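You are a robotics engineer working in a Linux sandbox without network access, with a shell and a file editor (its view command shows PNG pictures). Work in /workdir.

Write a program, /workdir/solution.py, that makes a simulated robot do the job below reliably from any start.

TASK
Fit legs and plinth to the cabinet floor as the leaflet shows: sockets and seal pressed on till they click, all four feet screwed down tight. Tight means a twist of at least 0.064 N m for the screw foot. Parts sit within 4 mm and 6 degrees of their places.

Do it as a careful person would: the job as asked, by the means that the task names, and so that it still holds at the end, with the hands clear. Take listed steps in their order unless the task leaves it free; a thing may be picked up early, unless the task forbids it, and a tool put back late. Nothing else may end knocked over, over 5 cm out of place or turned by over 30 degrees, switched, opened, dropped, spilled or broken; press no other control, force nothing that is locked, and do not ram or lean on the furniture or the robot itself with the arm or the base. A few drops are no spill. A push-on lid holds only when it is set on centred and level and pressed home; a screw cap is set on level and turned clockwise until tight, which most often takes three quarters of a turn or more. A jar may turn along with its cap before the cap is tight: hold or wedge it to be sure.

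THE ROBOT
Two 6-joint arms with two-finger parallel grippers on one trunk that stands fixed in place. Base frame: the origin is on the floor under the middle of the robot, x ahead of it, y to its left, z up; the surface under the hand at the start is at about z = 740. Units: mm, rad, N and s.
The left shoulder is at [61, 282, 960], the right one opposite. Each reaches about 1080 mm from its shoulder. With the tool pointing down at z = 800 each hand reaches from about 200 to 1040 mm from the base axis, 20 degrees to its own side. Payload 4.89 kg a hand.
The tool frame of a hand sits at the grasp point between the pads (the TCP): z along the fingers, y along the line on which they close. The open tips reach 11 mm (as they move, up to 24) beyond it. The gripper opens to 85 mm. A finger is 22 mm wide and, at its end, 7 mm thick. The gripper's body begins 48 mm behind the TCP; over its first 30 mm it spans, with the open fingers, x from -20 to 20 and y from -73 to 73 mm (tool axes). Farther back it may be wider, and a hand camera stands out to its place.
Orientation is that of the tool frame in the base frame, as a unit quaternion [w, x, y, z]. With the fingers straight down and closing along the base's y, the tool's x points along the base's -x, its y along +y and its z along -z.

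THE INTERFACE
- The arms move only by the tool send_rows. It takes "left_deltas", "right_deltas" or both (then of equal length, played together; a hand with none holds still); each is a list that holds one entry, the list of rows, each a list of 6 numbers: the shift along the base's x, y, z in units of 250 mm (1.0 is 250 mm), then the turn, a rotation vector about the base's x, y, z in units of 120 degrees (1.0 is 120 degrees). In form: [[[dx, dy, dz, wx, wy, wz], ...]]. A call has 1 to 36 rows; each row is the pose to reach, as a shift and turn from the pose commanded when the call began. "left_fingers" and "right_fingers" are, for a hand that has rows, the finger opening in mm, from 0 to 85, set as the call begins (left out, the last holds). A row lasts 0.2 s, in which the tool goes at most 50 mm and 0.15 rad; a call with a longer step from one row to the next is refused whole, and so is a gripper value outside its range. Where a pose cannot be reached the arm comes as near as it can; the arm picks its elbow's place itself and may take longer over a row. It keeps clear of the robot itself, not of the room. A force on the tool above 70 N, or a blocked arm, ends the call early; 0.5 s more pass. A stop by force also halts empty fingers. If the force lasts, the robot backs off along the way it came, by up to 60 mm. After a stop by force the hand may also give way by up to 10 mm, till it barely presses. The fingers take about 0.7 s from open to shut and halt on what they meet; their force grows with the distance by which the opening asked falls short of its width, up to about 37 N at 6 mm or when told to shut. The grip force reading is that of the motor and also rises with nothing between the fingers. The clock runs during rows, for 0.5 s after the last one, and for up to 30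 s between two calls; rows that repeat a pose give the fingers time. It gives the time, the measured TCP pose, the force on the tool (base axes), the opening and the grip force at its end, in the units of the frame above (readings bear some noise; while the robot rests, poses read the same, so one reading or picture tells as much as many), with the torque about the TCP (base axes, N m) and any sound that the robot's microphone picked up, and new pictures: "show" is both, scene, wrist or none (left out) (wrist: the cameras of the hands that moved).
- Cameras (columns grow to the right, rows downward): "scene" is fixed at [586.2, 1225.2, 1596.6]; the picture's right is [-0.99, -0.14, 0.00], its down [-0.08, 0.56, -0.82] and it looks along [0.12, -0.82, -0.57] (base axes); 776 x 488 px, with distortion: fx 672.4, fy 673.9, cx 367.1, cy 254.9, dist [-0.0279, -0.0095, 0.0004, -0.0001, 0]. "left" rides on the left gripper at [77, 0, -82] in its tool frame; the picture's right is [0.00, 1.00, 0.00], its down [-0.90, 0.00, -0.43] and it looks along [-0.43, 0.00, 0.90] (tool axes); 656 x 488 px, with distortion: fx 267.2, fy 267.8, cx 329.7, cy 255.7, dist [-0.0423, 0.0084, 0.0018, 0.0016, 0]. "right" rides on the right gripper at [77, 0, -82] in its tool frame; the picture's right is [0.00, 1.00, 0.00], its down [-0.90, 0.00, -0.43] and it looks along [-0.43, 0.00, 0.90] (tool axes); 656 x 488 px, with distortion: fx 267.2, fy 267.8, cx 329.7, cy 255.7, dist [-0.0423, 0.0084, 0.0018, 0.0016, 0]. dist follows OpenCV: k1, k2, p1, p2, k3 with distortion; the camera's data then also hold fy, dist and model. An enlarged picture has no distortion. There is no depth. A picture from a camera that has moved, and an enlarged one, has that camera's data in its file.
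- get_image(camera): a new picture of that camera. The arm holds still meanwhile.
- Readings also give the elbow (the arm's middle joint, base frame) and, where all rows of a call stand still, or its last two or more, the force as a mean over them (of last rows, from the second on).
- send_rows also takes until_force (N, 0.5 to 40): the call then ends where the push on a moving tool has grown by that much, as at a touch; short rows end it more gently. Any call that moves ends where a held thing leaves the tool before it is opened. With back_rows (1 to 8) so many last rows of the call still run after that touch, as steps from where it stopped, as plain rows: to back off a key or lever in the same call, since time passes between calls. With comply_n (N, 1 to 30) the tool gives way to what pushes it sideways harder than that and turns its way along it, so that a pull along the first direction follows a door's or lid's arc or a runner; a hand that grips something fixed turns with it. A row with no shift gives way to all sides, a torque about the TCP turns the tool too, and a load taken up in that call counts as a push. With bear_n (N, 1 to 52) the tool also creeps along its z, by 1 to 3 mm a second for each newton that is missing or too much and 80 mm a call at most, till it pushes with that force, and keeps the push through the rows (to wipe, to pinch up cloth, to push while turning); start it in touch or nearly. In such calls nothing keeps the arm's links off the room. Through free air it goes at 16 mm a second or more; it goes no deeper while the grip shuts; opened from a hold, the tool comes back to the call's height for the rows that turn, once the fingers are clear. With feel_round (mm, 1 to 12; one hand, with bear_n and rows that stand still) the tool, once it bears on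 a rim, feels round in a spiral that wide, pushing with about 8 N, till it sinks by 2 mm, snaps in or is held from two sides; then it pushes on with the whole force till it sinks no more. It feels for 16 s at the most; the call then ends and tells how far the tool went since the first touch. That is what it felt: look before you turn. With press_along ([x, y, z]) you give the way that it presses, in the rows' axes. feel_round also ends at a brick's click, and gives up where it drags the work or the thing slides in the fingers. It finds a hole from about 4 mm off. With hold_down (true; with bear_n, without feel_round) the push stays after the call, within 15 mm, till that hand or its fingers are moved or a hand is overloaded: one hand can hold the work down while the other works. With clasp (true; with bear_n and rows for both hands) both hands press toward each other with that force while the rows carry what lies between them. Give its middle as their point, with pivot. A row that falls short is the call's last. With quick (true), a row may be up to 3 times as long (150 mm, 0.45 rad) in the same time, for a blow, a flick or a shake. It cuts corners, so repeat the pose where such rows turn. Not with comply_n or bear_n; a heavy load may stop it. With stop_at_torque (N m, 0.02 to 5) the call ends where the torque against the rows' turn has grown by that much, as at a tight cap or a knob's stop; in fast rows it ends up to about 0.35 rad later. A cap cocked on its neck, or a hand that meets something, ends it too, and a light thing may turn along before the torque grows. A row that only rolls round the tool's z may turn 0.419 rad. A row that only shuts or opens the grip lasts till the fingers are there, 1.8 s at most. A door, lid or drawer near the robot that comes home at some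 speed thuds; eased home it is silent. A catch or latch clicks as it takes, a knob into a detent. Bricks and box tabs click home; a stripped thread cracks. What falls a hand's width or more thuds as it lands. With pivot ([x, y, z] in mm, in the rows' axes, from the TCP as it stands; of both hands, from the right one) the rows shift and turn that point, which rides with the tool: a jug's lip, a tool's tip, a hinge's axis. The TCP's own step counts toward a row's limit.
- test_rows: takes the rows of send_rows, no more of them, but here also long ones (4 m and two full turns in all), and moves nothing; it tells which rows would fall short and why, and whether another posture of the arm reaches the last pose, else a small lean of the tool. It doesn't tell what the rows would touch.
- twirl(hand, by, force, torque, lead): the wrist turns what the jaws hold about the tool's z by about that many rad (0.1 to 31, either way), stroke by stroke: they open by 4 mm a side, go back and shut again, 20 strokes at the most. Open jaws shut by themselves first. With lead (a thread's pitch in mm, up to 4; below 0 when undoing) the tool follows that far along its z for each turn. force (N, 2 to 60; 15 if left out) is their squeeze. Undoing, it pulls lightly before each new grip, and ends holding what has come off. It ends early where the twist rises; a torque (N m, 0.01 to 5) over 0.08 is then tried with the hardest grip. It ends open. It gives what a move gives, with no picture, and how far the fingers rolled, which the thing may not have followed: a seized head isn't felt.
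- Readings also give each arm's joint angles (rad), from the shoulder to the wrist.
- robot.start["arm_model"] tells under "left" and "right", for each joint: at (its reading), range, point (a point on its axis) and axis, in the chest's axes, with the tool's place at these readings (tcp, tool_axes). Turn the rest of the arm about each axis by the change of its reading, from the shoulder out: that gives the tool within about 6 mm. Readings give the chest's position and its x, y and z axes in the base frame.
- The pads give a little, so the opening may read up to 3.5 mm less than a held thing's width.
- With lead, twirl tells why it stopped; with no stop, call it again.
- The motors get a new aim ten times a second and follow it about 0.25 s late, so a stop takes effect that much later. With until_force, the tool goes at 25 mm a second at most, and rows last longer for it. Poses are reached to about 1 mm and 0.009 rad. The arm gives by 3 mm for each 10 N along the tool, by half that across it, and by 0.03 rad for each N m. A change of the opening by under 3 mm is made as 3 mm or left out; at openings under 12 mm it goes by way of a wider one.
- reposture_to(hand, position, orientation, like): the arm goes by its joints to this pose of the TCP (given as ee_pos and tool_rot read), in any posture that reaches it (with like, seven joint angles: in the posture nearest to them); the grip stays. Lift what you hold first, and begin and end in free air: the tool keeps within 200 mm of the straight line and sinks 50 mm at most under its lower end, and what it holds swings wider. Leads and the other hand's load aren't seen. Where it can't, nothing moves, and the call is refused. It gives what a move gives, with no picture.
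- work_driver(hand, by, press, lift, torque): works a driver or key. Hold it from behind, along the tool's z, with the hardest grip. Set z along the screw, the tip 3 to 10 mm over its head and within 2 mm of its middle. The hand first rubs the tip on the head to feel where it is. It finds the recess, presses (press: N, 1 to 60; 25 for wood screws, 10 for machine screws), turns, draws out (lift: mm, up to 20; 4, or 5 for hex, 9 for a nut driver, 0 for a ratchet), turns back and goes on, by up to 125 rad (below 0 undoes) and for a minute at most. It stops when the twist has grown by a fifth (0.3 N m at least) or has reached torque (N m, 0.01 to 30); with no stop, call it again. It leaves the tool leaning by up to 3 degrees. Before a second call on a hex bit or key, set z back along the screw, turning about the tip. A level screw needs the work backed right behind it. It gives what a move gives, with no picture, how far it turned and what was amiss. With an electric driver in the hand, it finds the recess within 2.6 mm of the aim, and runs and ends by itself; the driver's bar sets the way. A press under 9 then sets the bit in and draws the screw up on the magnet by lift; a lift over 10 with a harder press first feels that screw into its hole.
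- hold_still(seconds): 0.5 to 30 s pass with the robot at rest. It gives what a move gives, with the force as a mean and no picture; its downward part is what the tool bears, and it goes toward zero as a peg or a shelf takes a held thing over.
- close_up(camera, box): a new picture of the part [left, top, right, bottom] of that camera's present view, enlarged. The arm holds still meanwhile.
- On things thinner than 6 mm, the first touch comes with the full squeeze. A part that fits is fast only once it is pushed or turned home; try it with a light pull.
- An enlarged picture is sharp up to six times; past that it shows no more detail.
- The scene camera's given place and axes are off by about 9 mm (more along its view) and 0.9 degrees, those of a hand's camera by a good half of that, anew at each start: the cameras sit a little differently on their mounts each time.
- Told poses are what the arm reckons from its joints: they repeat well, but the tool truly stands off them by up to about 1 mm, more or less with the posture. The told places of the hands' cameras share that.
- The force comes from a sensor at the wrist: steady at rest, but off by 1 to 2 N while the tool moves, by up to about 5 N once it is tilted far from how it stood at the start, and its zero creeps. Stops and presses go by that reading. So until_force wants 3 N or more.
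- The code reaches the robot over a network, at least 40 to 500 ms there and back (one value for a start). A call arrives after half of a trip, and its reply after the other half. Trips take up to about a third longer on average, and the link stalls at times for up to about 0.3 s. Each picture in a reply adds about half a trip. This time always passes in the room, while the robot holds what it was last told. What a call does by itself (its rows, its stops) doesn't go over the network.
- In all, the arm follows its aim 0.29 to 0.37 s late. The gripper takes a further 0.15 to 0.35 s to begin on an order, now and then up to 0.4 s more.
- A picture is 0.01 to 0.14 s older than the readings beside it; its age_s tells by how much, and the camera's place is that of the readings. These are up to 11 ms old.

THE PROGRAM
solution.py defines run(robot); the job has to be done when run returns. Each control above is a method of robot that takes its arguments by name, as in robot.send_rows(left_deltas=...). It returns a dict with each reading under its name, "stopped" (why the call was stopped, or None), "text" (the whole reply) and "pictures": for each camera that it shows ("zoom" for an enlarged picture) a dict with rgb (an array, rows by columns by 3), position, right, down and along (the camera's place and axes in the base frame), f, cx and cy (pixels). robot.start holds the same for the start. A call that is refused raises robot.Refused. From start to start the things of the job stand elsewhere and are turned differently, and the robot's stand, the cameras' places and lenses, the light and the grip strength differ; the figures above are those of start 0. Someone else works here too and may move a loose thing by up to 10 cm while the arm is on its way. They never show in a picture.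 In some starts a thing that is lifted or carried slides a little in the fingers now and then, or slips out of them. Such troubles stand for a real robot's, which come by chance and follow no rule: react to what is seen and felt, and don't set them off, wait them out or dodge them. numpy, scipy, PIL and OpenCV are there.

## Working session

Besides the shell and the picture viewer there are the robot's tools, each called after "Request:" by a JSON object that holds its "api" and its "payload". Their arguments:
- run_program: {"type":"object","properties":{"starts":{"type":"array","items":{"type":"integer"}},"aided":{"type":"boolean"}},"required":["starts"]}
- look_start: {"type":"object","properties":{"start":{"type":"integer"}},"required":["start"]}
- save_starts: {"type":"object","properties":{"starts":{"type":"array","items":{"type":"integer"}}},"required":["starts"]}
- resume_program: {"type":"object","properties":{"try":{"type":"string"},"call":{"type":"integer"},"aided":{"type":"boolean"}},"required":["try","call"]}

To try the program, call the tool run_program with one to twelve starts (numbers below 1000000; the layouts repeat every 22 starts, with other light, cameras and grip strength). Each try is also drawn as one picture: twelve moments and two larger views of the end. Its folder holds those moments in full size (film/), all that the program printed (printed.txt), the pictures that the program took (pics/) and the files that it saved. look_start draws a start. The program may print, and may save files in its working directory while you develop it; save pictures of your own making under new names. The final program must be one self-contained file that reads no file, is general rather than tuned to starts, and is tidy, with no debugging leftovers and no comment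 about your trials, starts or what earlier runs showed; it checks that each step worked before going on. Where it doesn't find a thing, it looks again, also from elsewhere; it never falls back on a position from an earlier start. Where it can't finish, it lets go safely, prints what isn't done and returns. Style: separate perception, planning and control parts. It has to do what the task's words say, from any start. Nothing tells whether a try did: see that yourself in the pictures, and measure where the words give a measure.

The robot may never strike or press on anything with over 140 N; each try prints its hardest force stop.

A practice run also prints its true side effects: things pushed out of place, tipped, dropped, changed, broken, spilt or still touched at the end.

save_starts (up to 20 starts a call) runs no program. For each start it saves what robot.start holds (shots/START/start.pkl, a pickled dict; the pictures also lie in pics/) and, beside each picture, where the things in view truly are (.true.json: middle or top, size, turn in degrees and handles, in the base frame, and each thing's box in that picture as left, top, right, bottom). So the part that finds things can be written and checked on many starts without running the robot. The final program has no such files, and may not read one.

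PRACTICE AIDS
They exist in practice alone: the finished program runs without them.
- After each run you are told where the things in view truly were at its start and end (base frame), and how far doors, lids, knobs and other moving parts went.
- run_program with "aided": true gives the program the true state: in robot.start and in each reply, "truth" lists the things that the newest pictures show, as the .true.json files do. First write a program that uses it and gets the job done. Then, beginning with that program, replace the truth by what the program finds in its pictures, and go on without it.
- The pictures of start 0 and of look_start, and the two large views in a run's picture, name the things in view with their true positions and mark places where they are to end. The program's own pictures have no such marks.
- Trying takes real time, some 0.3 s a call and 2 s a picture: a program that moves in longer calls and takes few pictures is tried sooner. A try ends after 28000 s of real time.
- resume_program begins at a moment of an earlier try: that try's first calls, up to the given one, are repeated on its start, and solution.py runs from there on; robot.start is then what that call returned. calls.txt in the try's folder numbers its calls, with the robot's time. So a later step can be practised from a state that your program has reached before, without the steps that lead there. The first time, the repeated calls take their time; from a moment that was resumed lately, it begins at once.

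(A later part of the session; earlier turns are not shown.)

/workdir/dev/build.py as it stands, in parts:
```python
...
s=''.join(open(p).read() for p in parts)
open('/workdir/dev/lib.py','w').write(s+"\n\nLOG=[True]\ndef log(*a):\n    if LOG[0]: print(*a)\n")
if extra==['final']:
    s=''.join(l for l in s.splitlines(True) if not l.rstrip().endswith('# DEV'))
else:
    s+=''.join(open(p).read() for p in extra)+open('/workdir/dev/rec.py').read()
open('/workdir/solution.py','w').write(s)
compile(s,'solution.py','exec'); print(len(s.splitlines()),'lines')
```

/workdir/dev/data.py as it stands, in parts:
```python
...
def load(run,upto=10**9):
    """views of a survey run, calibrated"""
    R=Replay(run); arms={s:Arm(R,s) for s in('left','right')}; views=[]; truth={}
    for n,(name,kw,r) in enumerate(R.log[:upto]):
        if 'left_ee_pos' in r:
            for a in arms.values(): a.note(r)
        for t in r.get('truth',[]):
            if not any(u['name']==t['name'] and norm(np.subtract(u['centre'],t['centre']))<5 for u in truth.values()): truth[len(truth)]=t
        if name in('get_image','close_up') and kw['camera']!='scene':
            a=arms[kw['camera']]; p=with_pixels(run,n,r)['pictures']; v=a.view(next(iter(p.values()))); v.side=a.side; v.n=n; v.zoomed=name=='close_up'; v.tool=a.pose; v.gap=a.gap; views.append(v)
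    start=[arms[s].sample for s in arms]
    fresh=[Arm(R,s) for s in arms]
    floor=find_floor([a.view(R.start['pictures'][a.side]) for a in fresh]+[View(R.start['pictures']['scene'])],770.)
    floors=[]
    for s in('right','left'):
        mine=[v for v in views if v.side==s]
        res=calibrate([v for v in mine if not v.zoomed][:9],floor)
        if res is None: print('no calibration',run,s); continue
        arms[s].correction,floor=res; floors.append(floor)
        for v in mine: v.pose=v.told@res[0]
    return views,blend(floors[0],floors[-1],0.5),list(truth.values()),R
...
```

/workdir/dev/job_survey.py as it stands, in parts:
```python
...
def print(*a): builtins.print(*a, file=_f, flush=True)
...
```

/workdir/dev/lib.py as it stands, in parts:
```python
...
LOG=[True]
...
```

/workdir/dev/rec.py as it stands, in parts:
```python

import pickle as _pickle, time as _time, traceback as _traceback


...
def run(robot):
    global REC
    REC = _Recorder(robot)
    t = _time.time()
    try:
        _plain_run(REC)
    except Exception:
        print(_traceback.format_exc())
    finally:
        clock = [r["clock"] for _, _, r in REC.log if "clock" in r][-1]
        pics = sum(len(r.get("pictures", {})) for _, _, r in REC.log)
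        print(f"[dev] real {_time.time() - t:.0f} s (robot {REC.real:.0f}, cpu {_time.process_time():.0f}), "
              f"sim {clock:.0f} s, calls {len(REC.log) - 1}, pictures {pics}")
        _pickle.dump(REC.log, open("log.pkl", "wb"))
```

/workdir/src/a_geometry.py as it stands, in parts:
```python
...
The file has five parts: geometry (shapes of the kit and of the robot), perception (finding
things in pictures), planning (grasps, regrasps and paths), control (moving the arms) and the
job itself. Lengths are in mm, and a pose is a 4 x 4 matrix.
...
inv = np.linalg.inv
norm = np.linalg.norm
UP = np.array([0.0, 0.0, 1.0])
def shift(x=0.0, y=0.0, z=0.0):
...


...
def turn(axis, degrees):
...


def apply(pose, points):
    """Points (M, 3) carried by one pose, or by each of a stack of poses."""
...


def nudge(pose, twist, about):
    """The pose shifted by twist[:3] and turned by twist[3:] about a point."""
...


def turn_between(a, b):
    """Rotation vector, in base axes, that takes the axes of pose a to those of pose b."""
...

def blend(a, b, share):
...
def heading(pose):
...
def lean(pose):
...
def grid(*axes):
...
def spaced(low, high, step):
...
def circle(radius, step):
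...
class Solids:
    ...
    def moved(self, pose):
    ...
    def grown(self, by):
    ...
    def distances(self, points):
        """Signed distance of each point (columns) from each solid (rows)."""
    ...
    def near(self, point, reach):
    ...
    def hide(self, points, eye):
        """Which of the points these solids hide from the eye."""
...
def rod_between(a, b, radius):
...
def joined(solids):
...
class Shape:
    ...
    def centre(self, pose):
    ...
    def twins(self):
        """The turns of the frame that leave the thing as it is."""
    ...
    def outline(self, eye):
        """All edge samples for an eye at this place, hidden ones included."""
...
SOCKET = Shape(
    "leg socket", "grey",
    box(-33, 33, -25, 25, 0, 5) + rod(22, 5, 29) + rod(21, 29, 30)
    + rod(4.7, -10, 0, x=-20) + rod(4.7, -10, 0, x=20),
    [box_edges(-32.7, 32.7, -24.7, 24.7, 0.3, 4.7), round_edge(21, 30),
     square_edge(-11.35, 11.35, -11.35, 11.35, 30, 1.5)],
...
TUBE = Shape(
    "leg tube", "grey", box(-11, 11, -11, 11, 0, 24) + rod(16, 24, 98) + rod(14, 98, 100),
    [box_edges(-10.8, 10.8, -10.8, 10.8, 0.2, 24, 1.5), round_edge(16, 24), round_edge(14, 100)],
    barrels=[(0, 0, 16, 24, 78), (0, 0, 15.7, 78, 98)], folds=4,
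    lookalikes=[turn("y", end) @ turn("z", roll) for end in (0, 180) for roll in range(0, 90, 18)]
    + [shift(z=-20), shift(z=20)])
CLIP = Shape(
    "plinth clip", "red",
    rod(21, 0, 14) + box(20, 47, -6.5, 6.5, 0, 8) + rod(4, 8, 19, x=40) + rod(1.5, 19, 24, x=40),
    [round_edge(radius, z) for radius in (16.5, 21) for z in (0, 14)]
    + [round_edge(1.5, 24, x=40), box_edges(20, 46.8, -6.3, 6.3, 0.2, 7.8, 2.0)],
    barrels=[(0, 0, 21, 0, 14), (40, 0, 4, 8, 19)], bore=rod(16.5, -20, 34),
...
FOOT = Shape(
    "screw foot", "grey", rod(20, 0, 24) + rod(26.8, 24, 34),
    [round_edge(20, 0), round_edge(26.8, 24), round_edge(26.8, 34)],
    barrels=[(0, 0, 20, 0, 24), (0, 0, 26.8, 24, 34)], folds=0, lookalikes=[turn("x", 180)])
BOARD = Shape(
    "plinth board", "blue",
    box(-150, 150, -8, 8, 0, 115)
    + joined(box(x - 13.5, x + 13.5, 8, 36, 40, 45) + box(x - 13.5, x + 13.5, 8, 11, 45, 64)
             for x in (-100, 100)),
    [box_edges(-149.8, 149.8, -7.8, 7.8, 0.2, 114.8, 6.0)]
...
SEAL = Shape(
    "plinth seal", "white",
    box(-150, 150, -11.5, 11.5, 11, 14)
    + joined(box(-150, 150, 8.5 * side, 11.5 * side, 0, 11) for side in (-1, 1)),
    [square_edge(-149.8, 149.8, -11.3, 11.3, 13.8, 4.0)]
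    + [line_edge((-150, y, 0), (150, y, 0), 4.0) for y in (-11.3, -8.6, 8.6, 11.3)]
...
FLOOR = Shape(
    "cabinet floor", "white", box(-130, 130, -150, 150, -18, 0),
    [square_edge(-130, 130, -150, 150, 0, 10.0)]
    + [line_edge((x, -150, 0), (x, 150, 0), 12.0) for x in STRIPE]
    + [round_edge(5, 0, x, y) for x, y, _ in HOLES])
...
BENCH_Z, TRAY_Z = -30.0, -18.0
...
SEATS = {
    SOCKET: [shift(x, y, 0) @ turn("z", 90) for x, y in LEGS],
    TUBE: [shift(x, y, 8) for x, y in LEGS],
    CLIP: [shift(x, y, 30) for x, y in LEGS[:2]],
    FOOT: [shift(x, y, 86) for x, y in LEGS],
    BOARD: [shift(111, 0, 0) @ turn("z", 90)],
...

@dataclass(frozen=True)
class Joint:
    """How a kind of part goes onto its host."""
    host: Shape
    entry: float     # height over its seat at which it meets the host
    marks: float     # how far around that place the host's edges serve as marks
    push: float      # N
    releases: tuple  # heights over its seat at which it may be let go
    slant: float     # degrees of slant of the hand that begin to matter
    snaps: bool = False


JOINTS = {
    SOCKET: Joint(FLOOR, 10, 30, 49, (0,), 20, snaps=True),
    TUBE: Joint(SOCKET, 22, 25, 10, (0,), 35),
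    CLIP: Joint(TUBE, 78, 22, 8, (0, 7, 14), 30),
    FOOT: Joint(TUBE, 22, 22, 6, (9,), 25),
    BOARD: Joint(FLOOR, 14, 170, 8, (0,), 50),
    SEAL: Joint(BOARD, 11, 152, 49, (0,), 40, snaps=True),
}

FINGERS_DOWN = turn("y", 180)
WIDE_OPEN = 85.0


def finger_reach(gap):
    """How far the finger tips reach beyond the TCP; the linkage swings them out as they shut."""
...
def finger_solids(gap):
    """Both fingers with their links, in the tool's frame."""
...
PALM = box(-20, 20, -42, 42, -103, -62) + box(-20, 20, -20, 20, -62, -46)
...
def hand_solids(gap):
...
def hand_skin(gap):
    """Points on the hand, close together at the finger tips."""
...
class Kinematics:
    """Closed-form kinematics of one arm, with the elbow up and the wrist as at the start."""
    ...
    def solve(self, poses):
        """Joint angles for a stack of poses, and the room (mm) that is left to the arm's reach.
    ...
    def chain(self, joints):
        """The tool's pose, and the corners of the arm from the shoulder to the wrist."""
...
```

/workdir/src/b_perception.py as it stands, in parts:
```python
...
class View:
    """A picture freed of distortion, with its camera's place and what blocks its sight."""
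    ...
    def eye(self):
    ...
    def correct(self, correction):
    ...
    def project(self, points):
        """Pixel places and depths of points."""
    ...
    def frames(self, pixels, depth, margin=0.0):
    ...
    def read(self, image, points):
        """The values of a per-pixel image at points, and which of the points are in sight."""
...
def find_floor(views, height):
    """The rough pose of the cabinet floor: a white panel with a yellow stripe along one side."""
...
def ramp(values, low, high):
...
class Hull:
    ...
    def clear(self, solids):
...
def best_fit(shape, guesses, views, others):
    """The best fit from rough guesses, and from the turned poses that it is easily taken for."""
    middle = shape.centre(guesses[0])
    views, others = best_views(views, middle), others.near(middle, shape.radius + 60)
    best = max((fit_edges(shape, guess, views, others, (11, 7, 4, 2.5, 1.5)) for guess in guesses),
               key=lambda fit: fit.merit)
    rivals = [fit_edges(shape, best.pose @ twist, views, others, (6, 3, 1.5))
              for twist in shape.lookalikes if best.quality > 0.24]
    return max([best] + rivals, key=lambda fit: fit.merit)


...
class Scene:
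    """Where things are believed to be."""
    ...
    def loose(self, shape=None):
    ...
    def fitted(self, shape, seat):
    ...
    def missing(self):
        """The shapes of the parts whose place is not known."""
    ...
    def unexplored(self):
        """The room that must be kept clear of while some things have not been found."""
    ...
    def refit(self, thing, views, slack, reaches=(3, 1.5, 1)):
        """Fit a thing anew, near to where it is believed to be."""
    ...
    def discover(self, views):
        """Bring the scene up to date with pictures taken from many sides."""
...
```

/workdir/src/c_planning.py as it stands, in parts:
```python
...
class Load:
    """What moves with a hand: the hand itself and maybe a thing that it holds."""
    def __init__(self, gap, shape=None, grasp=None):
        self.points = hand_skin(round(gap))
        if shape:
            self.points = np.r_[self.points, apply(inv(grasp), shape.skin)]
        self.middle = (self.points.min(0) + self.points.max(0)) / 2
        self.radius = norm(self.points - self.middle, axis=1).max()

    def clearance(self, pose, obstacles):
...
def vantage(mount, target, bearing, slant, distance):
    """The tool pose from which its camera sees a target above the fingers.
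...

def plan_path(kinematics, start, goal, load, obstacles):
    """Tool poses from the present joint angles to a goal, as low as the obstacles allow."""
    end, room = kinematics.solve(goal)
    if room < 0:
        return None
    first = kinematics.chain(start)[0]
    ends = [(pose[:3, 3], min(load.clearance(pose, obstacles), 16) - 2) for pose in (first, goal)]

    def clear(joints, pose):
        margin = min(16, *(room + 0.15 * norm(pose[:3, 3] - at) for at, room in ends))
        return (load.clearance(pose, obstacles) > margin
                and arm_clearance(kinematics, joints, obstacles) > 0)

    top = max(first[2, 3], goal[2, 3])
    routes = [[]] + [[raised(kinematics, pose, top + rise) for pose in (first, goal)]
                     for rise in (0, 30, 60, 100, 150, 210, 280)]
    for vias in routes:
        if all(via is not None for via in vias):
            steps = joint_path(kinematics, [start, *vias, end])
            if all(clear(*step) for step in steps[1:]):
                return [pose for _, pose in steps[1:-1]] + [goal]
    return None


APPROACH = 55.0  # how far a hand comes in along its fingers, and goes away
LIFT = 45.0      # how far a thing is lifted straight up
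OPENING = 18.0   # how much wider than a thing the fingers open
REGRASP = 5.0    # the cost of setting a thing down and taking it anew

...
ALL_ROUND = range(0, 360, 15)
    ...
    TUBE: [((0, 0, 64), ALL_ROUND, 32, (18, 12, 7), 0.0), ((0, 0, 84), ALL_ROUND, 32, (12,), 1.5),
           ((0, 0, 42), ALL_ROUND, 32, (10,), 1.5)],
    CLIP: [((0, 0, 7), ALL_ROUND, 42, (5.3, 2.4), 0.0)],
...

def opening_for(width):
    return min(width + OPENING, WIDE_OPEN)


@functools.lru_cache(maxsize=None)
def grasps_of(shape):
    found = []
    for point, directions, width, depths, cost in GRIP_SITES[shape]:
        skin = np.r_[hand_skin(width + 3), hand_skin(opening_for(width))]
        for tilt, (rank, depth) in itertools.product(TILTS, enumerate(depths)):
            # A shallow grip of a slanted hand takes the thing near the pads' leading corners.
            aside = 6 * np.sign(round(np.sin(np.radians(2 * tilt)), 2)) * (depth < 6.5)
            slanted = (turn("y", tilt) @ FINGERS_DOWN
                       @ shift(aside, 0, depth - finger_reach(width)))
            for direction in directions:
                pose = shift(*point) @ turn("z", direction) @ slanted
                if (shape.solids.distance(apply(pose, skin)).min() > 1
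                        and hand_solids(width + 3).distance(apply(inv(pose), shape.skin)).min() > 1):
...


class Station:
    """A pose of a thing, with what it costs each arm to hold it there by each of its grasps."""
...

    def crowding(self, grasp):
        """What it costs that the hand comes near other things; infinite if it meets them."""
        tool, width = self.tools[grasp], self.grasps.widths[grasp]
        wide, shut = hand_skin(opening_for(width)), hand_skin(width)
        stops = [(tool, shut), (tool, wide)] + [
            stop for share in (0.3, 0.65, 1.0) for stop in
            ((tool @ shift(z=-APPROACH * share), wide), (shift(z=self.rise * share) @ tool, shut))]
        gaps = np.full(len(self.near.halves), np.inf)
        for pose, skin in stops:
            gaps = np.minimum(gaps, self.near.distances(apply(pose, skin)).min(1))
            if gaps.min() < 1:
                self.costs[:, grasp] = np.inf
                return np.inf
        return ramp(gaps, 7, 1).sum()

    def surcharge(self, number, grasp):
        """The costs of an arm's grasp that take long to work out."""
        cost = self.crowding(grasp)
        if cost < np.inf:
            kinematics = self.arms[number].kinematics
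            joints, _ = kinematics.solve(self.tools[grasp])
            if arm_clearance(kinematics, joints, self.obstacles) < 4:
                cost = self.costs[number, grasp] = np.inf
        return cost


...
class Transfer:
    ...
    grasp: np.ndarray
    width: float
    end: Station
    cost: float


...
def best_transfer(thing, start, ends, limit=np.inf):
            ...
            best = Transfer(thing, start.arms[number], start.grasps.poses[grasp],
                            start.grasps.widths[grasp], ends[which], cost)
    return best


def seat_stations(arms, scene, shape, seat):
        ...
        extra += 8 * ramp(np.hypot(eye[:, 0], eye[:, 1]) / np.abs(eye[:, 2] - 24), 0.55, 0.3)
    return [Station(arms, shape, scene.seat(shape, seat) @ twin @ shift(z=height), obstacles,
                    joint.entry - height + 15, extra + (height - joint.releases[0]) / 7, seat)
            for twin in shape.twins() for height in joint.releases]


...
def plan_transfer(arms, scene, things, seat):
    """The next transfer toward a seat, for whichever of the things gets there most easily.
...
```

View /workdir/pics/dbg.png

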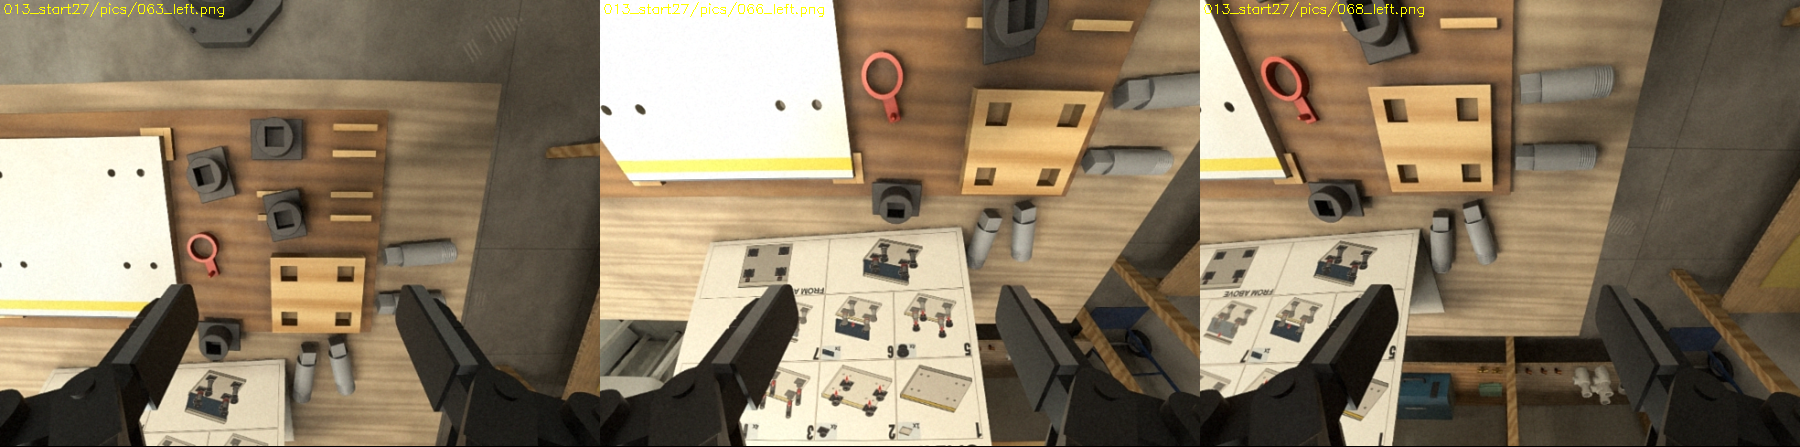

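```bash
cd /workdir && python3 - <<'EOF'
p='/workdir/src/a_geometry.py'; s=open(p).read()
old=s[s.index("@dataclass(frozen=True)\nclass Joint"):s.index("FINGERS_DOWN = turn")]
new='''@dataclass
class Joint:
    """How a kind of part goes onto its host."""
    host: Shape
    entry: float    # height over its seat at which it meets the host
    marks: float    # how far around that place the host's edges serve as marks
    push: float     # N
    slant: float    # degrees of slant of the hand that begin to matter
    releases: list  # where it may be let go, relative to its seat, each with a cost
    snaps: bool = False


def rocked(degrees, y, z):
    return shift(0, y, z) @ turn("x", degrees) @ shift(0, -y, -z)


JOINTS = {
    SOCKET: Joint(FLOOR, 10, 30, 49, 20, [(shift(), 0)], snaps=True),
    TUBE: Joint(SOCKET, 22, 25, 10, 35, [(shift(), 0)]),
    CLIP: Joint(TUBE, 78, 22, 8, 30, [(shift(z=z), z / 7) for z in (0, 7, 14)]),
    FOOT: Joint(TUBE, 22, 22, 6, 25, [(shift(z=9), 0)]),
    BOARD: Joint(FLOOR, 14, 170, 8, 50, [(shift(), 0), (rocked(-4, 26, 42), 3)]),
    SEAL: Joint(BOARD, 11, 152, 49, 40, [(shift(), 0)], snaps=True),
}

'''
s=s.replace(old,new); open(p,'w').write(s)

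p='/workdir/src/b_perception.py'; s=open(p).read()
s=s.replace("""    return max([best] + rivals, key=lambda fit: fit.merit)
""","""    return max([best] + rivals, key=lambda fit: fit.quality * fit.samples ** 0.15)
""")
open(p,'w').write(s)

p='/workdir/src/c_planning.py'; s=open(p).read()
s=s.replace("OPENING = 18.0   # how much wider than a thing the fingers open\n","")
s=s.replace("""           ((0, 0, 42), ALL_ROUND, 32, (10,), 1.5)],""","""           ((0, 0, 36), ALL_ROUND, 32, (10,), 1.5)],""")
s=s.replace("""def opening_for(width):
    return min(width + OPENING, WIDE_OPEN)


""","").replace("hand_skin(opening_for(width))]","hand_skin(width + 18)]")
old=s[s.index("    def crowding(self, grasp):"):s.index("    def surcharge(")]
new='''    def crowding(self, grasp):
        """What it costs that the hand comes near other things, and how wide it may open."""
        tool, width = self.tools[grasp], self.grasps.widths[grasp]

        def gaps(poses, opening):
            least = np.full(len(self.near.halves), np.inf)
            for pose in poses:
                if least.min() > 1:
                    points = apply(pose, hand_skin(opening))
                    least = np.minimum(least, self.near.distances(points).min(1))
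            return least

        shares = np.array([0, 0.3, 0.65, 1])
        shut = gaps((shift(z=rise) @ tool for rise in self.rise * shares), width)
        for opening, cost in ((width + 18, 0), (width + 8, 2)) if shut.min() > 1 else ():
            wide = gaps((tool @ shift(z=-back) for back in APPROACH * shares), opening)
            if wide.min() > 1:
                return cost + ramp(np.minimum(shut, wide), 7, 1).sum(), opening
        self.costs[:, grasp] = np.inf
        return np.inf, None

'''
s=s.replace(old,new).replace("        cost = self.crowding(grasp)\n","        cost, _ = self.crowding(grasp)\n")
s=s.replace("""    width: float
    end: Station
""","""    width: float
    openings: tuple  # of the fingers, before they take the thing and as they let it go
    end: Station
""")
s=s.replace("""                            start.grasps.widths[grasp], ends[which], cost)""","""                            start.grasps.widths[grasp],
                            (start.crowding(grasp)[1], ends[which].crowding(grasp)[1]),
                            ends[which], cost)""")
s=s.replace("""    return [Station(arms, shape, scene.seat(shape, seat) @ twin @ shift(z=height), obstacles,
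                    joint.entry - height + 15, extra + (height - joint.releases[0]) / 7, seat)
            for twin in shape.twins() for height in joint.releases]""","""    return [Station(arms, shape, scene.seat(shape, seat) @ twin @ release, obstacles,
                    joint.entry - release[2, 3] + 15, extra + cost, seat)
            for twin in shape.twins() for release, cost in joint.releases]""")
s+='''

def marks_of(host, place, radius):
    """The points of a host's edges around the place where a part enters it."""
    points = apply(host.pose, host.shape.edges[:, :3])
    return points[norm(points - place, axis=1) < radius]


def plan_lookout(arm, transfer, marks, obstacles):
    """A pose near the seat from which the hand's camera sees the marks past what it holds."""
    shape, end = transfer.thing.shape, transfer.end
    hover = shift(z=end.rise) @ end.pose @ transfer.grasp
    hiders = hand_solids(transfer.width + 4) + shape.solids.grown(3).moved(inv(transfer.grasp))
    fixed = obstacles.near(marks.mean(0), 250).grown(-1.5)
    offers = []
    for offset in grid(np.arange(-60, 61, 20), np.arange(-60, 61, 20), (0, 20, 40)):
        tool = shift(*offset) @ hover
        if arm.kinematics.solve(tool)[1] > 2:
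            view = arm.sight(tool)
            seen = (view.frames(*view.project(marks), 20)
                    & ~(hiders.moved(tool) + fixed).hide(marks, view.eye))
            offers.append((seen.mean() - norm(offset) / 400, tool))
    for _, tool in sorted(offers, key=lambda offer: -offer[0]):
        if all(arm.load.clearance(blend(tool, hover, share), obstacles)
               > min(arm.load.clearance(hover, obstacles) - 1, 9) for share in (0, 0.35, 0.7)):
            return tool
    return hover
'''
open(p,'w').write(s)
EOF
cat > src/d_control.py <<'EOF'


# ======================================================================================
# Control
# ======================================================================================

class Trouble(Exception):
    """A step did not work out as planned."""


class Arm:
    """One arm with its gripper and its camera."""

    def __init__(self, robot, side):
        self.robot, self.side = robot, side
        self.kinematics = Kinematics(robot.start, side)
        self.note(robot.start)
        self.sample = View(robot.start["pictures"][side])
        self.mount = inv(self.pose) @ self.sample.told
        self.correction = np.eye(4)
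        self.load = Load(WIDE_OPEN)
        self.width = None
        self.sounds = []

    def note(self, reply):
        """Take over the readings of a reply."""
        side, self.reply = self.side, reply
        self.pose = shift(*reply[side + "_ee_pos"])
        self.pose[:3, :3] = Rotation.from_quat(np.roll(reply[side + "_tool_rot"], -1)).as_matrix()
        self.joints = np.array(reply[side + "_joint angles"])[Kinematics.FREE]
        self.gap = reply[side + "_finger_gap"]
        self.force = np.array(reply.get(side + "_mean force", reply[side + "_force"]))

    def solids(self):
        _, corners = self.kinematics.chain(self.joints)
        return (hand_solids(round(self.gap)).moved(self.pose)
                + joined(rod_between(a, b, 65).grown(10) for a, b in zip(corners, corners[1:])))

    def sight(self, tool):
        """A view that only tells where things would show with the tool in this pose."""
        self.sample.pose = tool @ self.mount @ self.correction
        return self.sample

    def view(self, picture):
        hand = (finger_solids(round(self.gap)) + PALM).moved(self.pose)
        return View(picture, self.correction, hand)

    def look(self):
        return self.view(self.robot.get_image(camera=self.side)["pictures"][self.side])

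    def zoom(self, points):
        """An enlarged picture that frames these points."""
        size = self.sample.size
        pixels = self.sight(self.pose).project(points)[0].clip(0, size)
        half = np.clip(((np.ptp(pixels, axis=0) + 30) / size).max(), 1 / 5, 0.98) * size / 2
        middle = np.clip((pixels.min(0) + pixels.max(0)) / 2, half, size - half)
        frame = [int(value) for value in (*(middle - half), *(middle + half))]
        return self.view(self.robot.close_up(camera=self.side, box=frame)["pictures"]["zoom"])

    def call(self, name, **arguments):
        """Give the robot an order; tell whether it was carried out to its end."""
        try:
            self.note(getattr(self.robot, name)(**arguments))
        except self.robot.Refused as refusal:
            raise Trouble(f"the robot refused: {refusal}") from None
        text = self.reply["text"]
        self.sounds += [line for line in text.splitlines() if line.startswith("heard")]
        if self.reply["stopped"] or "out of reach" in text or "heard" in text:  # DEV
            log("    !", [l[:130] for l in text.splitlines() if any(k in l for k in ("stopped", "reach", "heard", "felt", "roll", "stroke", "feel"))])  # DEV
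        if self.width and self.gap < self.width - 7:
            self.width = None
            raise Trouble(f"the {self.side} hand has lost what it held")
        return not self.reply["stopped"] and "out of reach" not in text

    def play(self, poses, fingers=None, **options):
        """Send the tool through poses, one to a row; tell whether it got to the last."""
        if fingers is not None:
            options[self.side + "_fingers"] = float(fingers)
        while poses:
            lead = self.line(poses[0], 48, 0.145)[:-1]
            batch = list(itertools.takewhile(
                lambda pose: norm(turn_between(self.pose, pose)) < 2.8, (lead + poses)[:36]))
            poses = (lead + poses)[len(batch):]
            rows = [np.r_[(pose[:3, 3] - self.pose[:3, 3]) / 250,
                          turn_between(self.pose, pose) / np.radians(120)].tolist()
                    for pose in batch]
            if not self.call("send_rows", **{self.side + "_deltas": [rows]}, **options):
                return False
        return True

    def line(self, goal, step, angle=0.06):
        rows = max(norm(goal[:3, 3] - self.pose[:3, 3]) / step,
                   norm(turn_between(self.pose, goal)) / angle, 1e-6)
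        return [blend(self.pose, goal, share) for share in spaced(0, 1, 1 / rows)[1:]]

    def follow(self, path, fingers=None):
        if not self.play(path + path[-1:], fingers):
            raise Trouble(f"the {self.side} arm was stopped on its way")

    def move(self, goal):
        """Go straight to a pose nearby, and make up for what the arm falls short."""
        self.follow(self.line(goal, 14))
        if norm(goal[:3, 3] - self.pose[:3, 3]) > 0.2 or norm(turn_between(self.pose, goal)) > 2e-3:
            self.follow([goal])

    def travel(self, goal, obstacles, fingers=None):
        if fingers is not None:
            self.load = Load(fingers)
        path = plan_path(self.kinematics, self.joints, goal, self.load, obstacles)
        if path is None:
            raise Trouble(f"no free way for the {self.side} arm")
        self.follow(path, fingers)

    def grope(self, goal, force, step=5.0):
        """Go slowly to a pose, but stop at a touch; tell whether the way was free."""
        return self.play(self.line(goal, step), until_force=force)

    def grip(self, width):
        """Shut the fingers; tell whether they hold something of that width."""
        self.play([self.pose], fingers=0)
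        self.width = width if abs(self.gap + 1 - width) < 4 else None
        return self.width is not None

    def open(self, opening):
        self.width, self.load = None, Load(opening)
        self.play([self.pose], fingers=opening)

    def weigh(self):
        """The steady reading of the force sensor."""
        self.play([self.pose] * 2)
        return self.force

    def press(self, force, rows=10, **options):
        self.play([self.pose] * rows, bear_n=float(force), press_along=[0, 0, -1], **options)

    def relax(self, zero):
        """Give way till the tool bears no more than it did in free air."""
        for _ in range(5):
            strain = self.force - zero
            if norm(strain) < 2.5:
                break
            along = self.pose[:3, 2] * (strain @ self.pose[:3, 2])
            self.play([shift(*0.2 * (strain + along)) @ self.pose] * 3)
EOF
cat > src/e_job.py <<'EOF'


# ======================================================================================
# The job
# ======================================================================================

# Views of the floor that calibrate a hand's camera: bearing (toward the other arm), slant, distance.
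CALIBRATION_VIEWS = [(-30, 25, 330), (0, 45, 400), (0, 10, 300), (50, 30, 340), (100, 30, 340)]
# Views of an arm's own side of the kit: a point in the floor's frame, then as above.
SURVEY_VIEWS = [((30, 320), 90, 35, 400), ((30, 320), 45, 35, 400), ((30, 320), 0, 40, 420),
                ((-60, 320), 0, 5, 340), ((150, 200), 0, 28, 340), ((150, 420), 0, 22, 340),
                ((30, 320), -60, 35, 400)]
# Views around the place where a thing was lost.
SEARCH_VIEWS = [(-70, 35, 360), (-25, 40, 380), (0, 8, 330), (30, 40, 380), (80, 35, 360)]


class Fitter:
    """Does the job with both arms, one at a time."""

    def __init__(self, robot):
        self.robot = robot
        self.arms = [Arm(robot, side) for side in ("left", "right")]
        self.scene = None
        self.doubts = []

    def obstacles(self, arm, but=None):
        other = self.arms[1 - self.arms.index(arm)]
        solids = self.scene.obstacles(but) + other.solids()
        return solids + self.scene.unexplored() if self.scene.missing() else solids

    def park(self, arm):
        place = shift(480, 520 * arm.kinematics.sign, 1020) @ FINGERS_DOWN
        if norm(arm.pose[:3, 3] - place[:3, 3]) > 20:
            arm.travel(place, self.obstacles(arm), WIDE_OPEN)

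    def take_turn(self, arm):
        self.park(self.arms[1 - self.arms.index(arm)])

    def look_at(self, arm, target, bearing, slant, distance):
        """Pictures of a point from the given side, or from as near to that as the arm gets."""
        obstacles = self.obstacles(arm)
        way = target - arm.kinematics.base
        wanted = np.array([-arm.kinematics.sign * bearing, slant, distance])
        easy = np.array([np.degrees(np.arctan2(way[1], way[0])), 55, 450])
        for share in (0, 0.15, 0.3, 0.5, 0.75):
            tool = vantage(arm.mount, target, *(wanted + share * (easy - wanted)))
            if plan_path(arm.kinematics, arm.joints, tool, Load(WIDE_OPEN), obstacles, 12):
                arm.travel(tool, obstacles, WIDE_OPEN)
                return [arm.look()]
        return []

    def calibrate(self, arm):
        """Find how the arm's camera sits, and the floor with it; returns the pictures taken."""
        floor, views = self.scene.floor, []
        for spin_by in (0, 20, -20):
            for bearing, slant, distance in CALIBRATION_VIEWS:
                views += self.look_at(arm, floor.centre, bearing + spin_by, slant, distance)
            result = calibrate(views, floor.pose)
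            if result:
                arm.correction, floor.pose = result
                log("calibrated", arm.side, len(views), arm.correction[:3, 3].round(2), floor.pose[:3, 3].round(2))  # DEV
                for view in views:
                    view.correct(arm.correction)
                return views
        raise Trouble("the holes of the cabinet floor cannot be made out")

    def survey(self, calibrating=False):
        """Look over the whole kit with both hands."""
        views = []
        for arm in self.arms[::-1]:
            self.take_turn(arm)
            if calibrating:
                views += self.calibrate(arm)
            for (x, y), *sight in SURVEY_VIEWS:
                target = apply(self.scene.floor.pose, np.array([[x, y * arm.kinematics.sign, 0]]))
                views += self.look_at(arm, target[0], *sight)
        self.scene.discover(views)

    def search(self, place):
        """Look all round a place where a thing has got lost."""
        arm = min(self.arms, key=lambda arm: norm(place - arm.kinematics.base))
        self.take_turn(arm)
        place = np.r_[place[:2], self.scene.floor.pose[2, 3]]
        self.scene.discover([view for sight in SEARCH_VIEWS
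                             for view in self.look_at(arm, place, *sight)])

    def begin(self):
        pictures = self.robot.start["pictures"]
        views = [arm.view(pictures[arm.side]) for arm in self.arms] + [View(pictures["scene"])]
        floor = find_floor(views, 740 - BENCH_Z)
        if floor is None:
            raise Trouble("the cabinet floor is not in sight")
        self.scene = Scene(floor)
        self.survey(calibrating=True)

    def lose(self, thing, place=None):
        self.scene.things.remove(thing)
        self.doubts.append(thing.centre if place is None else place)

    def find_lost(self):
        while self.doubts:
            place = self.doubts.pop()
            if self.scene.missing():
                self.search(place)
        if self.scene.missing():
            self.survey()

    def watch(self, arm):
        """Make sure that the loose things in sight are still where they were."""
        gone = self.scene.gone([arm.look()])
        for thing in gone:
            self.lose(thing)
        if gone:
            raise Trouble(f"a {gone[0].shape.name} has moved")

    def pick(self, transfer):
        arm, thing = transfer.arm, transfer.thing
        self.take_turn(arm)
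        arm.travel(thing.pose @ transfer.grasp @ shift(z=-APPROACH), self.obstacles(arm),
                   transfer.openings[0])
        self.watch(arm)
        fit = self.scene.refit(thing, [arm.zoom(apply(thing.pose, thing.shape.skin))], (0.7, 0.015))
        log(f"  pre-grasp q {fit.quality:.2f}/{fit.samples}", diff(thing.shape, thing.pose, fit.pose))  # DEV
        if fit.quality < 0.3:
            self.lose(thing)
            raise Trouble(f"the {thing.shape.name} is not as it was")
        thing.pose = fit.pose
        tool = thing.pose @ transfer.grasp
        arm.move(tool @ shift(z=-APPROACH))
        arm.grope(tool, 6)
        log("  at grasp", (arm.pose[:3, 3] - tool[:3, 3]).round(1))  # DEV
        if norm(arm.pose[:3, 3] - tool[:3, 3]) > 3 or not arm.grip(transfer.width):
            self.lose(thing)
            self.back_out(arm, transfer.openings[0])
            raise Trouble(f"the hand did not get hold of the {thing.shape.name}")
        log("  gripped", arm.gap, arm.force)  # DEV
        transfer.grasp = inv(thing.pose) @ arm.pose
        arm.load = Load(transfer.width, thing.shape, transfer.grasp)
        if not arm.grope(shift(z=LIFT) @ arm.pose, 20):
            raise Trouble(f"the {thing.shape.name} is caught")
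        log("  lifted", arm.gap, arm.force)  # DEV

    def back_out(self, arm, opening):
        arm.open(opening)
        arm.grope(arm.pose @ shift(z=-APPROACH), 8)

    def check_grasp(self, transfer):
        """See how the thing truly sits in the hand."""
        arm, thing = transfer.arm, transfer.thing
        thing.pose = arm.pose @ inv(transfer.grasp)
        views = [arm.zoom(apply(thing.pose, thing.shape.skin))]
        fit = self.scene.refit(thing, views, (1.0, 0.03))
        log(f"  in hand q {fit.quality:.2f}/{fit.samples}", diff(thing.shape, thing.pose, fit.pose, arm.pose))  # DEV
        snap("hand", views[0], thing.shape, fit.pose)  # DEV
        thing.pose, transfer.grasp = fit.pose, inv(fit.pose) @ arm.pose
        arm.load = Load(transfer.width, thing.shape, transfer.grasp)

    def let_go(self, transfer):
        arm, thing = transfer.arm, transfer.thing
        thing.pose = arm.pose @ inv(transfer.grasp)
        self.back_out(arm, transfer.openings[1])

    def set_down(self, transfer):
        arm, thing = transfer.arm, transfer.thing
        rest = transfer.end.pose
        arm.travel(shift(z=LIFT) @ rest @ transfer.grasp, self.obstacles(arm, thing))
        self.check_grasp(transfer)
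        arm.move(shift(z=8) @ rest @ transfer.grasp)
        zero = arm.weigh()
        arm.grope(shift(z=-6) @ arm.pose @ shift(), 3, 2.0) and arm.grope(shift(z=-8) @ arm.pose, 3, 1.5)
        arm.relax(zero)
        self.let_go(transfer)
        self.inspect(arm, thing)

    def inspect(self, arm, thing):
        views = [arm.zoom(apply(thing.pose, thing.shape.skin))]
        fit = self.scene.refit(thing, views, (2, 0.05), (5, 3, 1.5, 1))
        log(f"  inspect q {fit.quality:.2f}/{fit.samples}", diff(thing.shape, thing.pose, fit.pose))  # DEV
        snap("after", views[0], thing.shape, fit.pose)  # DEV
        if fit.quality < 0.3:
            self.lose(thing)
            raise Trouble(f"the {thing.shape.name} did not stay where it was put")
        thing.pose = fit.pose

    def aim(self, transfer):
        """The pose at which the part is to be let go, from a close look at its host."""
        arm, thing, end = transfer.arm, transfer.thing, transfer.end
        joint = JOINTS[thing.shape]
        host = self.scene.fitted(joint.host, end.seat)
        place = self.scene.seat(thing.shape, end.seat)[:3, 3] + UP * joint.entry
        marks = marks_of(host, place, joint.marks)
        obstacles = self.obstacles(arm, thing)
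        arm.travel(plan_lookout(arm, transfer, marks, obstacles), obstacles)
        self.check_grasp(transfer)
        views = [arm.zoom(marks)]
        tilt = 0.015 if host.shape in (TUBE, BOARD) else 0.001
        fit = self.scene.refit(host, views, (2, 2, 0.4, tilt, tilt, 0.02))
        log(f"  host q {fit.quality:.2f}/{fit.samples}", diff(host.shape, host.pose, fit.pose))  # DEV
        snap("host", views[0], host.shape, fit.pose)  # DEV
        nominal = self.scene.floor.pose if host.shape is FLOOR else self.scene.seat(host.shape, end.seat)
        twin = min(host.shape.twins(), key=lambda twin: norm(turn_between(nominal @ twin, fit.pose)))
        error = fit.pose @ inv(nominal @ twin)
        yaw = np.radians(heading(error)) if thing.shape in (TUBE, SEAL, SOCKET) else 0.0
        return nudge(end.pose, np.r_[apply(error, place[None])[0] - place, 0, 0, yaw], place)

    def insert(self, transfer):
        arm, thing, end = transfer.arm, transfer.thing, transfer.end
        joint = JOINTS[thing.shape]
        for attempt in range(3):
            goal = self.aim(transfer) @ transfer.grasp

            def height():
                return arm.pose[2, 3] - goal[2, 3]

            arm.move(shift(z=end.rise - 8) @ goal)
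            zero = arm.weigh()
            arm.sounds.clear()
            arm.grope(shift(z=-2) @ goal, 4, 3.0)
            log(f"  touch h {height():.1f}", (arm.pose[:3, 3] - goal[:3, 3])[:2].round(1), (arm.force - zero).round(1))  # DEV
            if joint.snaps:
                arm.press(joint.push, 15)
                log(f"  press h {height():.1f}", (arm.pose[:3, 3] - goal[:3, 3])[:2].round(1), (arm.force - zero).round(1))  # DEV
            if height() > 2.5 and not arm.sounds:
                arm.press(joint.push, 5, feel_round=3)
                log(f"  felt h {height():.1f}", (arm.pose[:3, 3] - goal[:3, 3])[:2].round(1), (arm.force - zero).round(1))  # DEV
            arm.relax(zero)
            log(f"  relaxed h {height():.1f}", (arm.pose[:3, 3] - goal[:3, 3])[:2].round(1), (arm.force - zero).round(1))  # DEV
            if height() < 2.5 or arm.sounds:
                break
            arm.grope(shift(z=end.rise - height()) @ arm.pose, 25)
        else:
            raise Trouble(f"the {thing.shape.name} does not go in")
        self.let_go(transfer)
        thing.pose = self.scene.seat(thing.shape, end.seat) if thing.shape is CLIP else thing.pose
        self.inspect(arm, thing)
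        log("  off seat", diff(thing.shape, end.pose, thing.pose))  # DEV
        thing.seat = end.seat

    def screw(self, foot):
        seat = self.scene.seat(FOOT, foot.seat)
        offers = []
        for arm, bearing, slant in itertools.product(self.arms, range(0, 360, 15), range(0, 8)):
            way = foot.centre - arm.kinematics.base
            outward = np.degrees(np.arctan2(way[1], way[0]))
            tool = (shift(*apply(foot.pose, 29 * UP[None])[0]) @ turn("z", outward) @ turn("y", -slant) @ turn("z", bearing)
                    @ FINGERS_DOWN @ shift(z=14 - finger_reach(54)))
            joints, room = arm.kinematics.solve(np.array([tool, tool @ shift(z=-25)]))
            if room[0] > 3 and room[1] > 0.5:
                offers.append((slant + abs(joints[0, 5]) / 10 - min(room[0], 30) / 100, arm, tool))
        cost, arm, tool = min(offers, key=lambda offer: offer[0])
        log("  screw", arm.side, round(cost, 1))  # DEV
        self.take_turn(arm)
        arm.travel(tool @ shift(z=-25), self.obstacles(arm), 72)
        arm.move(tool @ shift(z=-25))
        arm.grope(tool, 6)
        for _ in range(4):
            arm.call("twirl", hand=arm.side, by=9.0, force=25, torque=0.13, lead=3)
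            log("  twirl", (arm.pose[:3, 3] - tool[:3, 3]).round(1), arm.reply["clock"])  # DEV
            if "twist" in arm.reply["text"]:
                break
        foot.pose = shift(z=seat[2, 3] - foot.pose[2, 3]) @ foot.pose
        arm.open(72)
        arm.grope(arm.pose @ shift(z=-30), 8)
        self.inspect(arm, foot)
        log("  off seat", diff(FOOT, seat, foot.pose))  # DEV

    def fit_part(self, shape, seat):
        for attempt in range(6):
            transfer = None
            try:
                self.find_lost()
                things = self.scene.loose(shape)
                transfer = plan_transfer(self.arms, self.scene, things, seat) if things else None
                if not transfer:
                    raise Trouble(f"no way is found to bring a {shape.name} to its place")
                log(f"{shape.name} {seat} [{transfer.arm.reply['clock']:.0f} s]: {transfer.arm.side} from", transfer.thing.centre.round(), f"tilt {180 - lean(transfer.grasp):.0f} cost {transfer.cost:.1f}", "rest" if transfer.end.seat is None else "")  # DEV
                self.pick(transfer)
                if transfer.end.seat is None:
                    self.set_down(transfer)
                    continue
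                self.insert(transfer)
                if shape is FOOT:
                    self.screw(transfer.thing)
                return
            except Trouble as trouble:
                log("TROUBLE", trouble)  # DEV
                if transfer and transfer.arm.width:
                    raise
                if transfer and transfer.thing in self.scene.things and "lost" in str(trouble):
                    self.lose(transfer.thing, transfer.arm.pose[:3, 3])
        raise Trouble(f"a {shape.name} could not be fitted")

    def work(self):
        self.begin()
        for shape, seats in SEATS.items():
            for seat in range(len(seats)):
                self.fit_part(shape, seat)
        for arm in self.arms:
            self.park(arm)


def run(robot):
    try:
        Fitter(robot).work()
    except Trouble as trouble:
        print("Not done:", trouble)
EOF
python3 - <<'EOF'
p='/workdir/src/c_planning.py'; s=open(p).read()
s=s.replace('''def plan_path(kinematics, start, goal, load, obstacles):
    """Tool poses from the present joint angles to a goal, as low as the obstacles allow."""
    end, room = kinematics.solve(goal)
    if room < 0:
        return None
''','''def plan_path(kinematics, start, goal, load, obstacles, berth=0.5):
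    """Tool poses from the present joint angles to a goal, as low as the obstacles allow."""
    end, room = kinematics.solve(goal)
    if room < 0 or load.clearance(goal, obstacles) < berth:
        return None
''')
s=s.replace("""        self.points = hand_skin(round(gap))
""","""        self.points = hand_skin(round(gap))
""")
open(p,'w').write(s)
p='/workdir/dev/rec.py'; s=open(p).read()
s=s.replace("import pickle as _pickle, time as _time, traceback as _traceback\n","import pickle as _pickle, time as _time, traceback as _traceback\n"+'''
np.set_printoptions(precision=2, suppress=True, linewidth=200)
_devfile = open("dev.txt", "w")


def log(*a):
    print(*a, file=_devfile, flush=True)

''')
s=s.replace("        print(_traceback.format_exc())","        print(_traceback.format_exc()[-700:]); log(_traceback.format_exc())")
open(p,'w').write(s)
open('/workdir/dev/aids.py','w').write('''

def diff(shape, a, b, axes=np.eye(4)):
    twin = min(shape.twins(), key=lambda t: norm(turn_between(a @ t, b)))
    r = axes[:3, :3].T
    return f"d{(r @ (shape.centre(b) - shape.centre(a))).round(1)} r{(r @ np.degrees(turn_between(a @ twin, b))).round(1)}"


_snaps = []


def snap(name, view, shape, pose):
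    im = np.ascontiguousarray((255 * (view.rgb[:, :, ::-1] / 255.) ** 0.7).astype(np.uint8))
    points = apply(pose, shape.outline(apply(inv(pose), view.eye[None])[0])[:, :3])
    seen = ~(shape.solids.grown(-0.7).moved(pose) + view.blockers).hide(points, view.eye)
    uv, d = view.project(points[seen])
    for u in uv[d > 20]:
        cv2.circle(im, tuple(np.rint(u * 16).clip(-1e6, 1e6).astype(int)), 20, (0, 255, 0), -1, cv2.LINE_AA, 4)
    _snaps.append(name)
    cv2.imwrite(f"s{len(_snaps):03d}_{name}_{shape.name.split()[-1]}.jpg", im)
''')
p='/workdir/dev/build.py'; s=open(p).read()
s=s.replace("""s+"\\n\\nLOG=[True]\\ndef log(*a):\\n    if LOG[0]: print(*a)\\n\"""","""s+open('/workdir/dev/aids.py').read()+"\\n\\nLOG=[True]\\ndef log(*a):\\n    if LOG[0]: print(*a)\\n\"""")
s=s.replace("s+=''.join(open(p).read() for p in extra)+","s+=''.join(open(p).read() for p in ['/workdir/dev/aids.py']+extra)+")
open(p,'w').write(s)
EOF
python3 dev/build.py && rm runs/013_start28/scene.pkl && ls -d runs/013_start{27,28,31,22} | xargs -n2 -P2 env OMP_NUM_THREADS=1 python3 dev/test_plan.py
```

```text
1897 lines
start22 [795. -31.] 10s [] | r0:0 l0:0 r0:0 l0:0 | l20:1 l10:0 l60:6 l75:8 | r10:4 r10:8 | r0:0 r10:0 r0:0 r0:0 | r20x-22:1 | r30x4:2
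start27 [795. -29.] 8s [] | r0:0 l0:0 l0:0 l10:1 | l20:3 l40:4 l105:13>90 l50:5 FAIL | r0:4 l0:4 | r0:0 l10:0 r0:0 r0:0 | r20x-22:1 | r30x4:3
start28 [845. 170.] 19s [] | l0:0 l0:0 l0:0 l10:1 | l10:0 l0:0 l0:0 l0:0 | l10:4 r20:11>0 l0:4 | l10:0 l0:0 l0:0 l10:0 | r30x-23:8>0 l40x4:2 | l50x53:12
start31 [846. -30.] 4s [] | r20:2 l0:0 l0:0 l0:0 | l30:1 l20:1 l20:3 l75:8 | r20:4 l10:4 | r10:0 r20:1 r0:0 r0:0 | r30x-23:6 | r50x50:7
```

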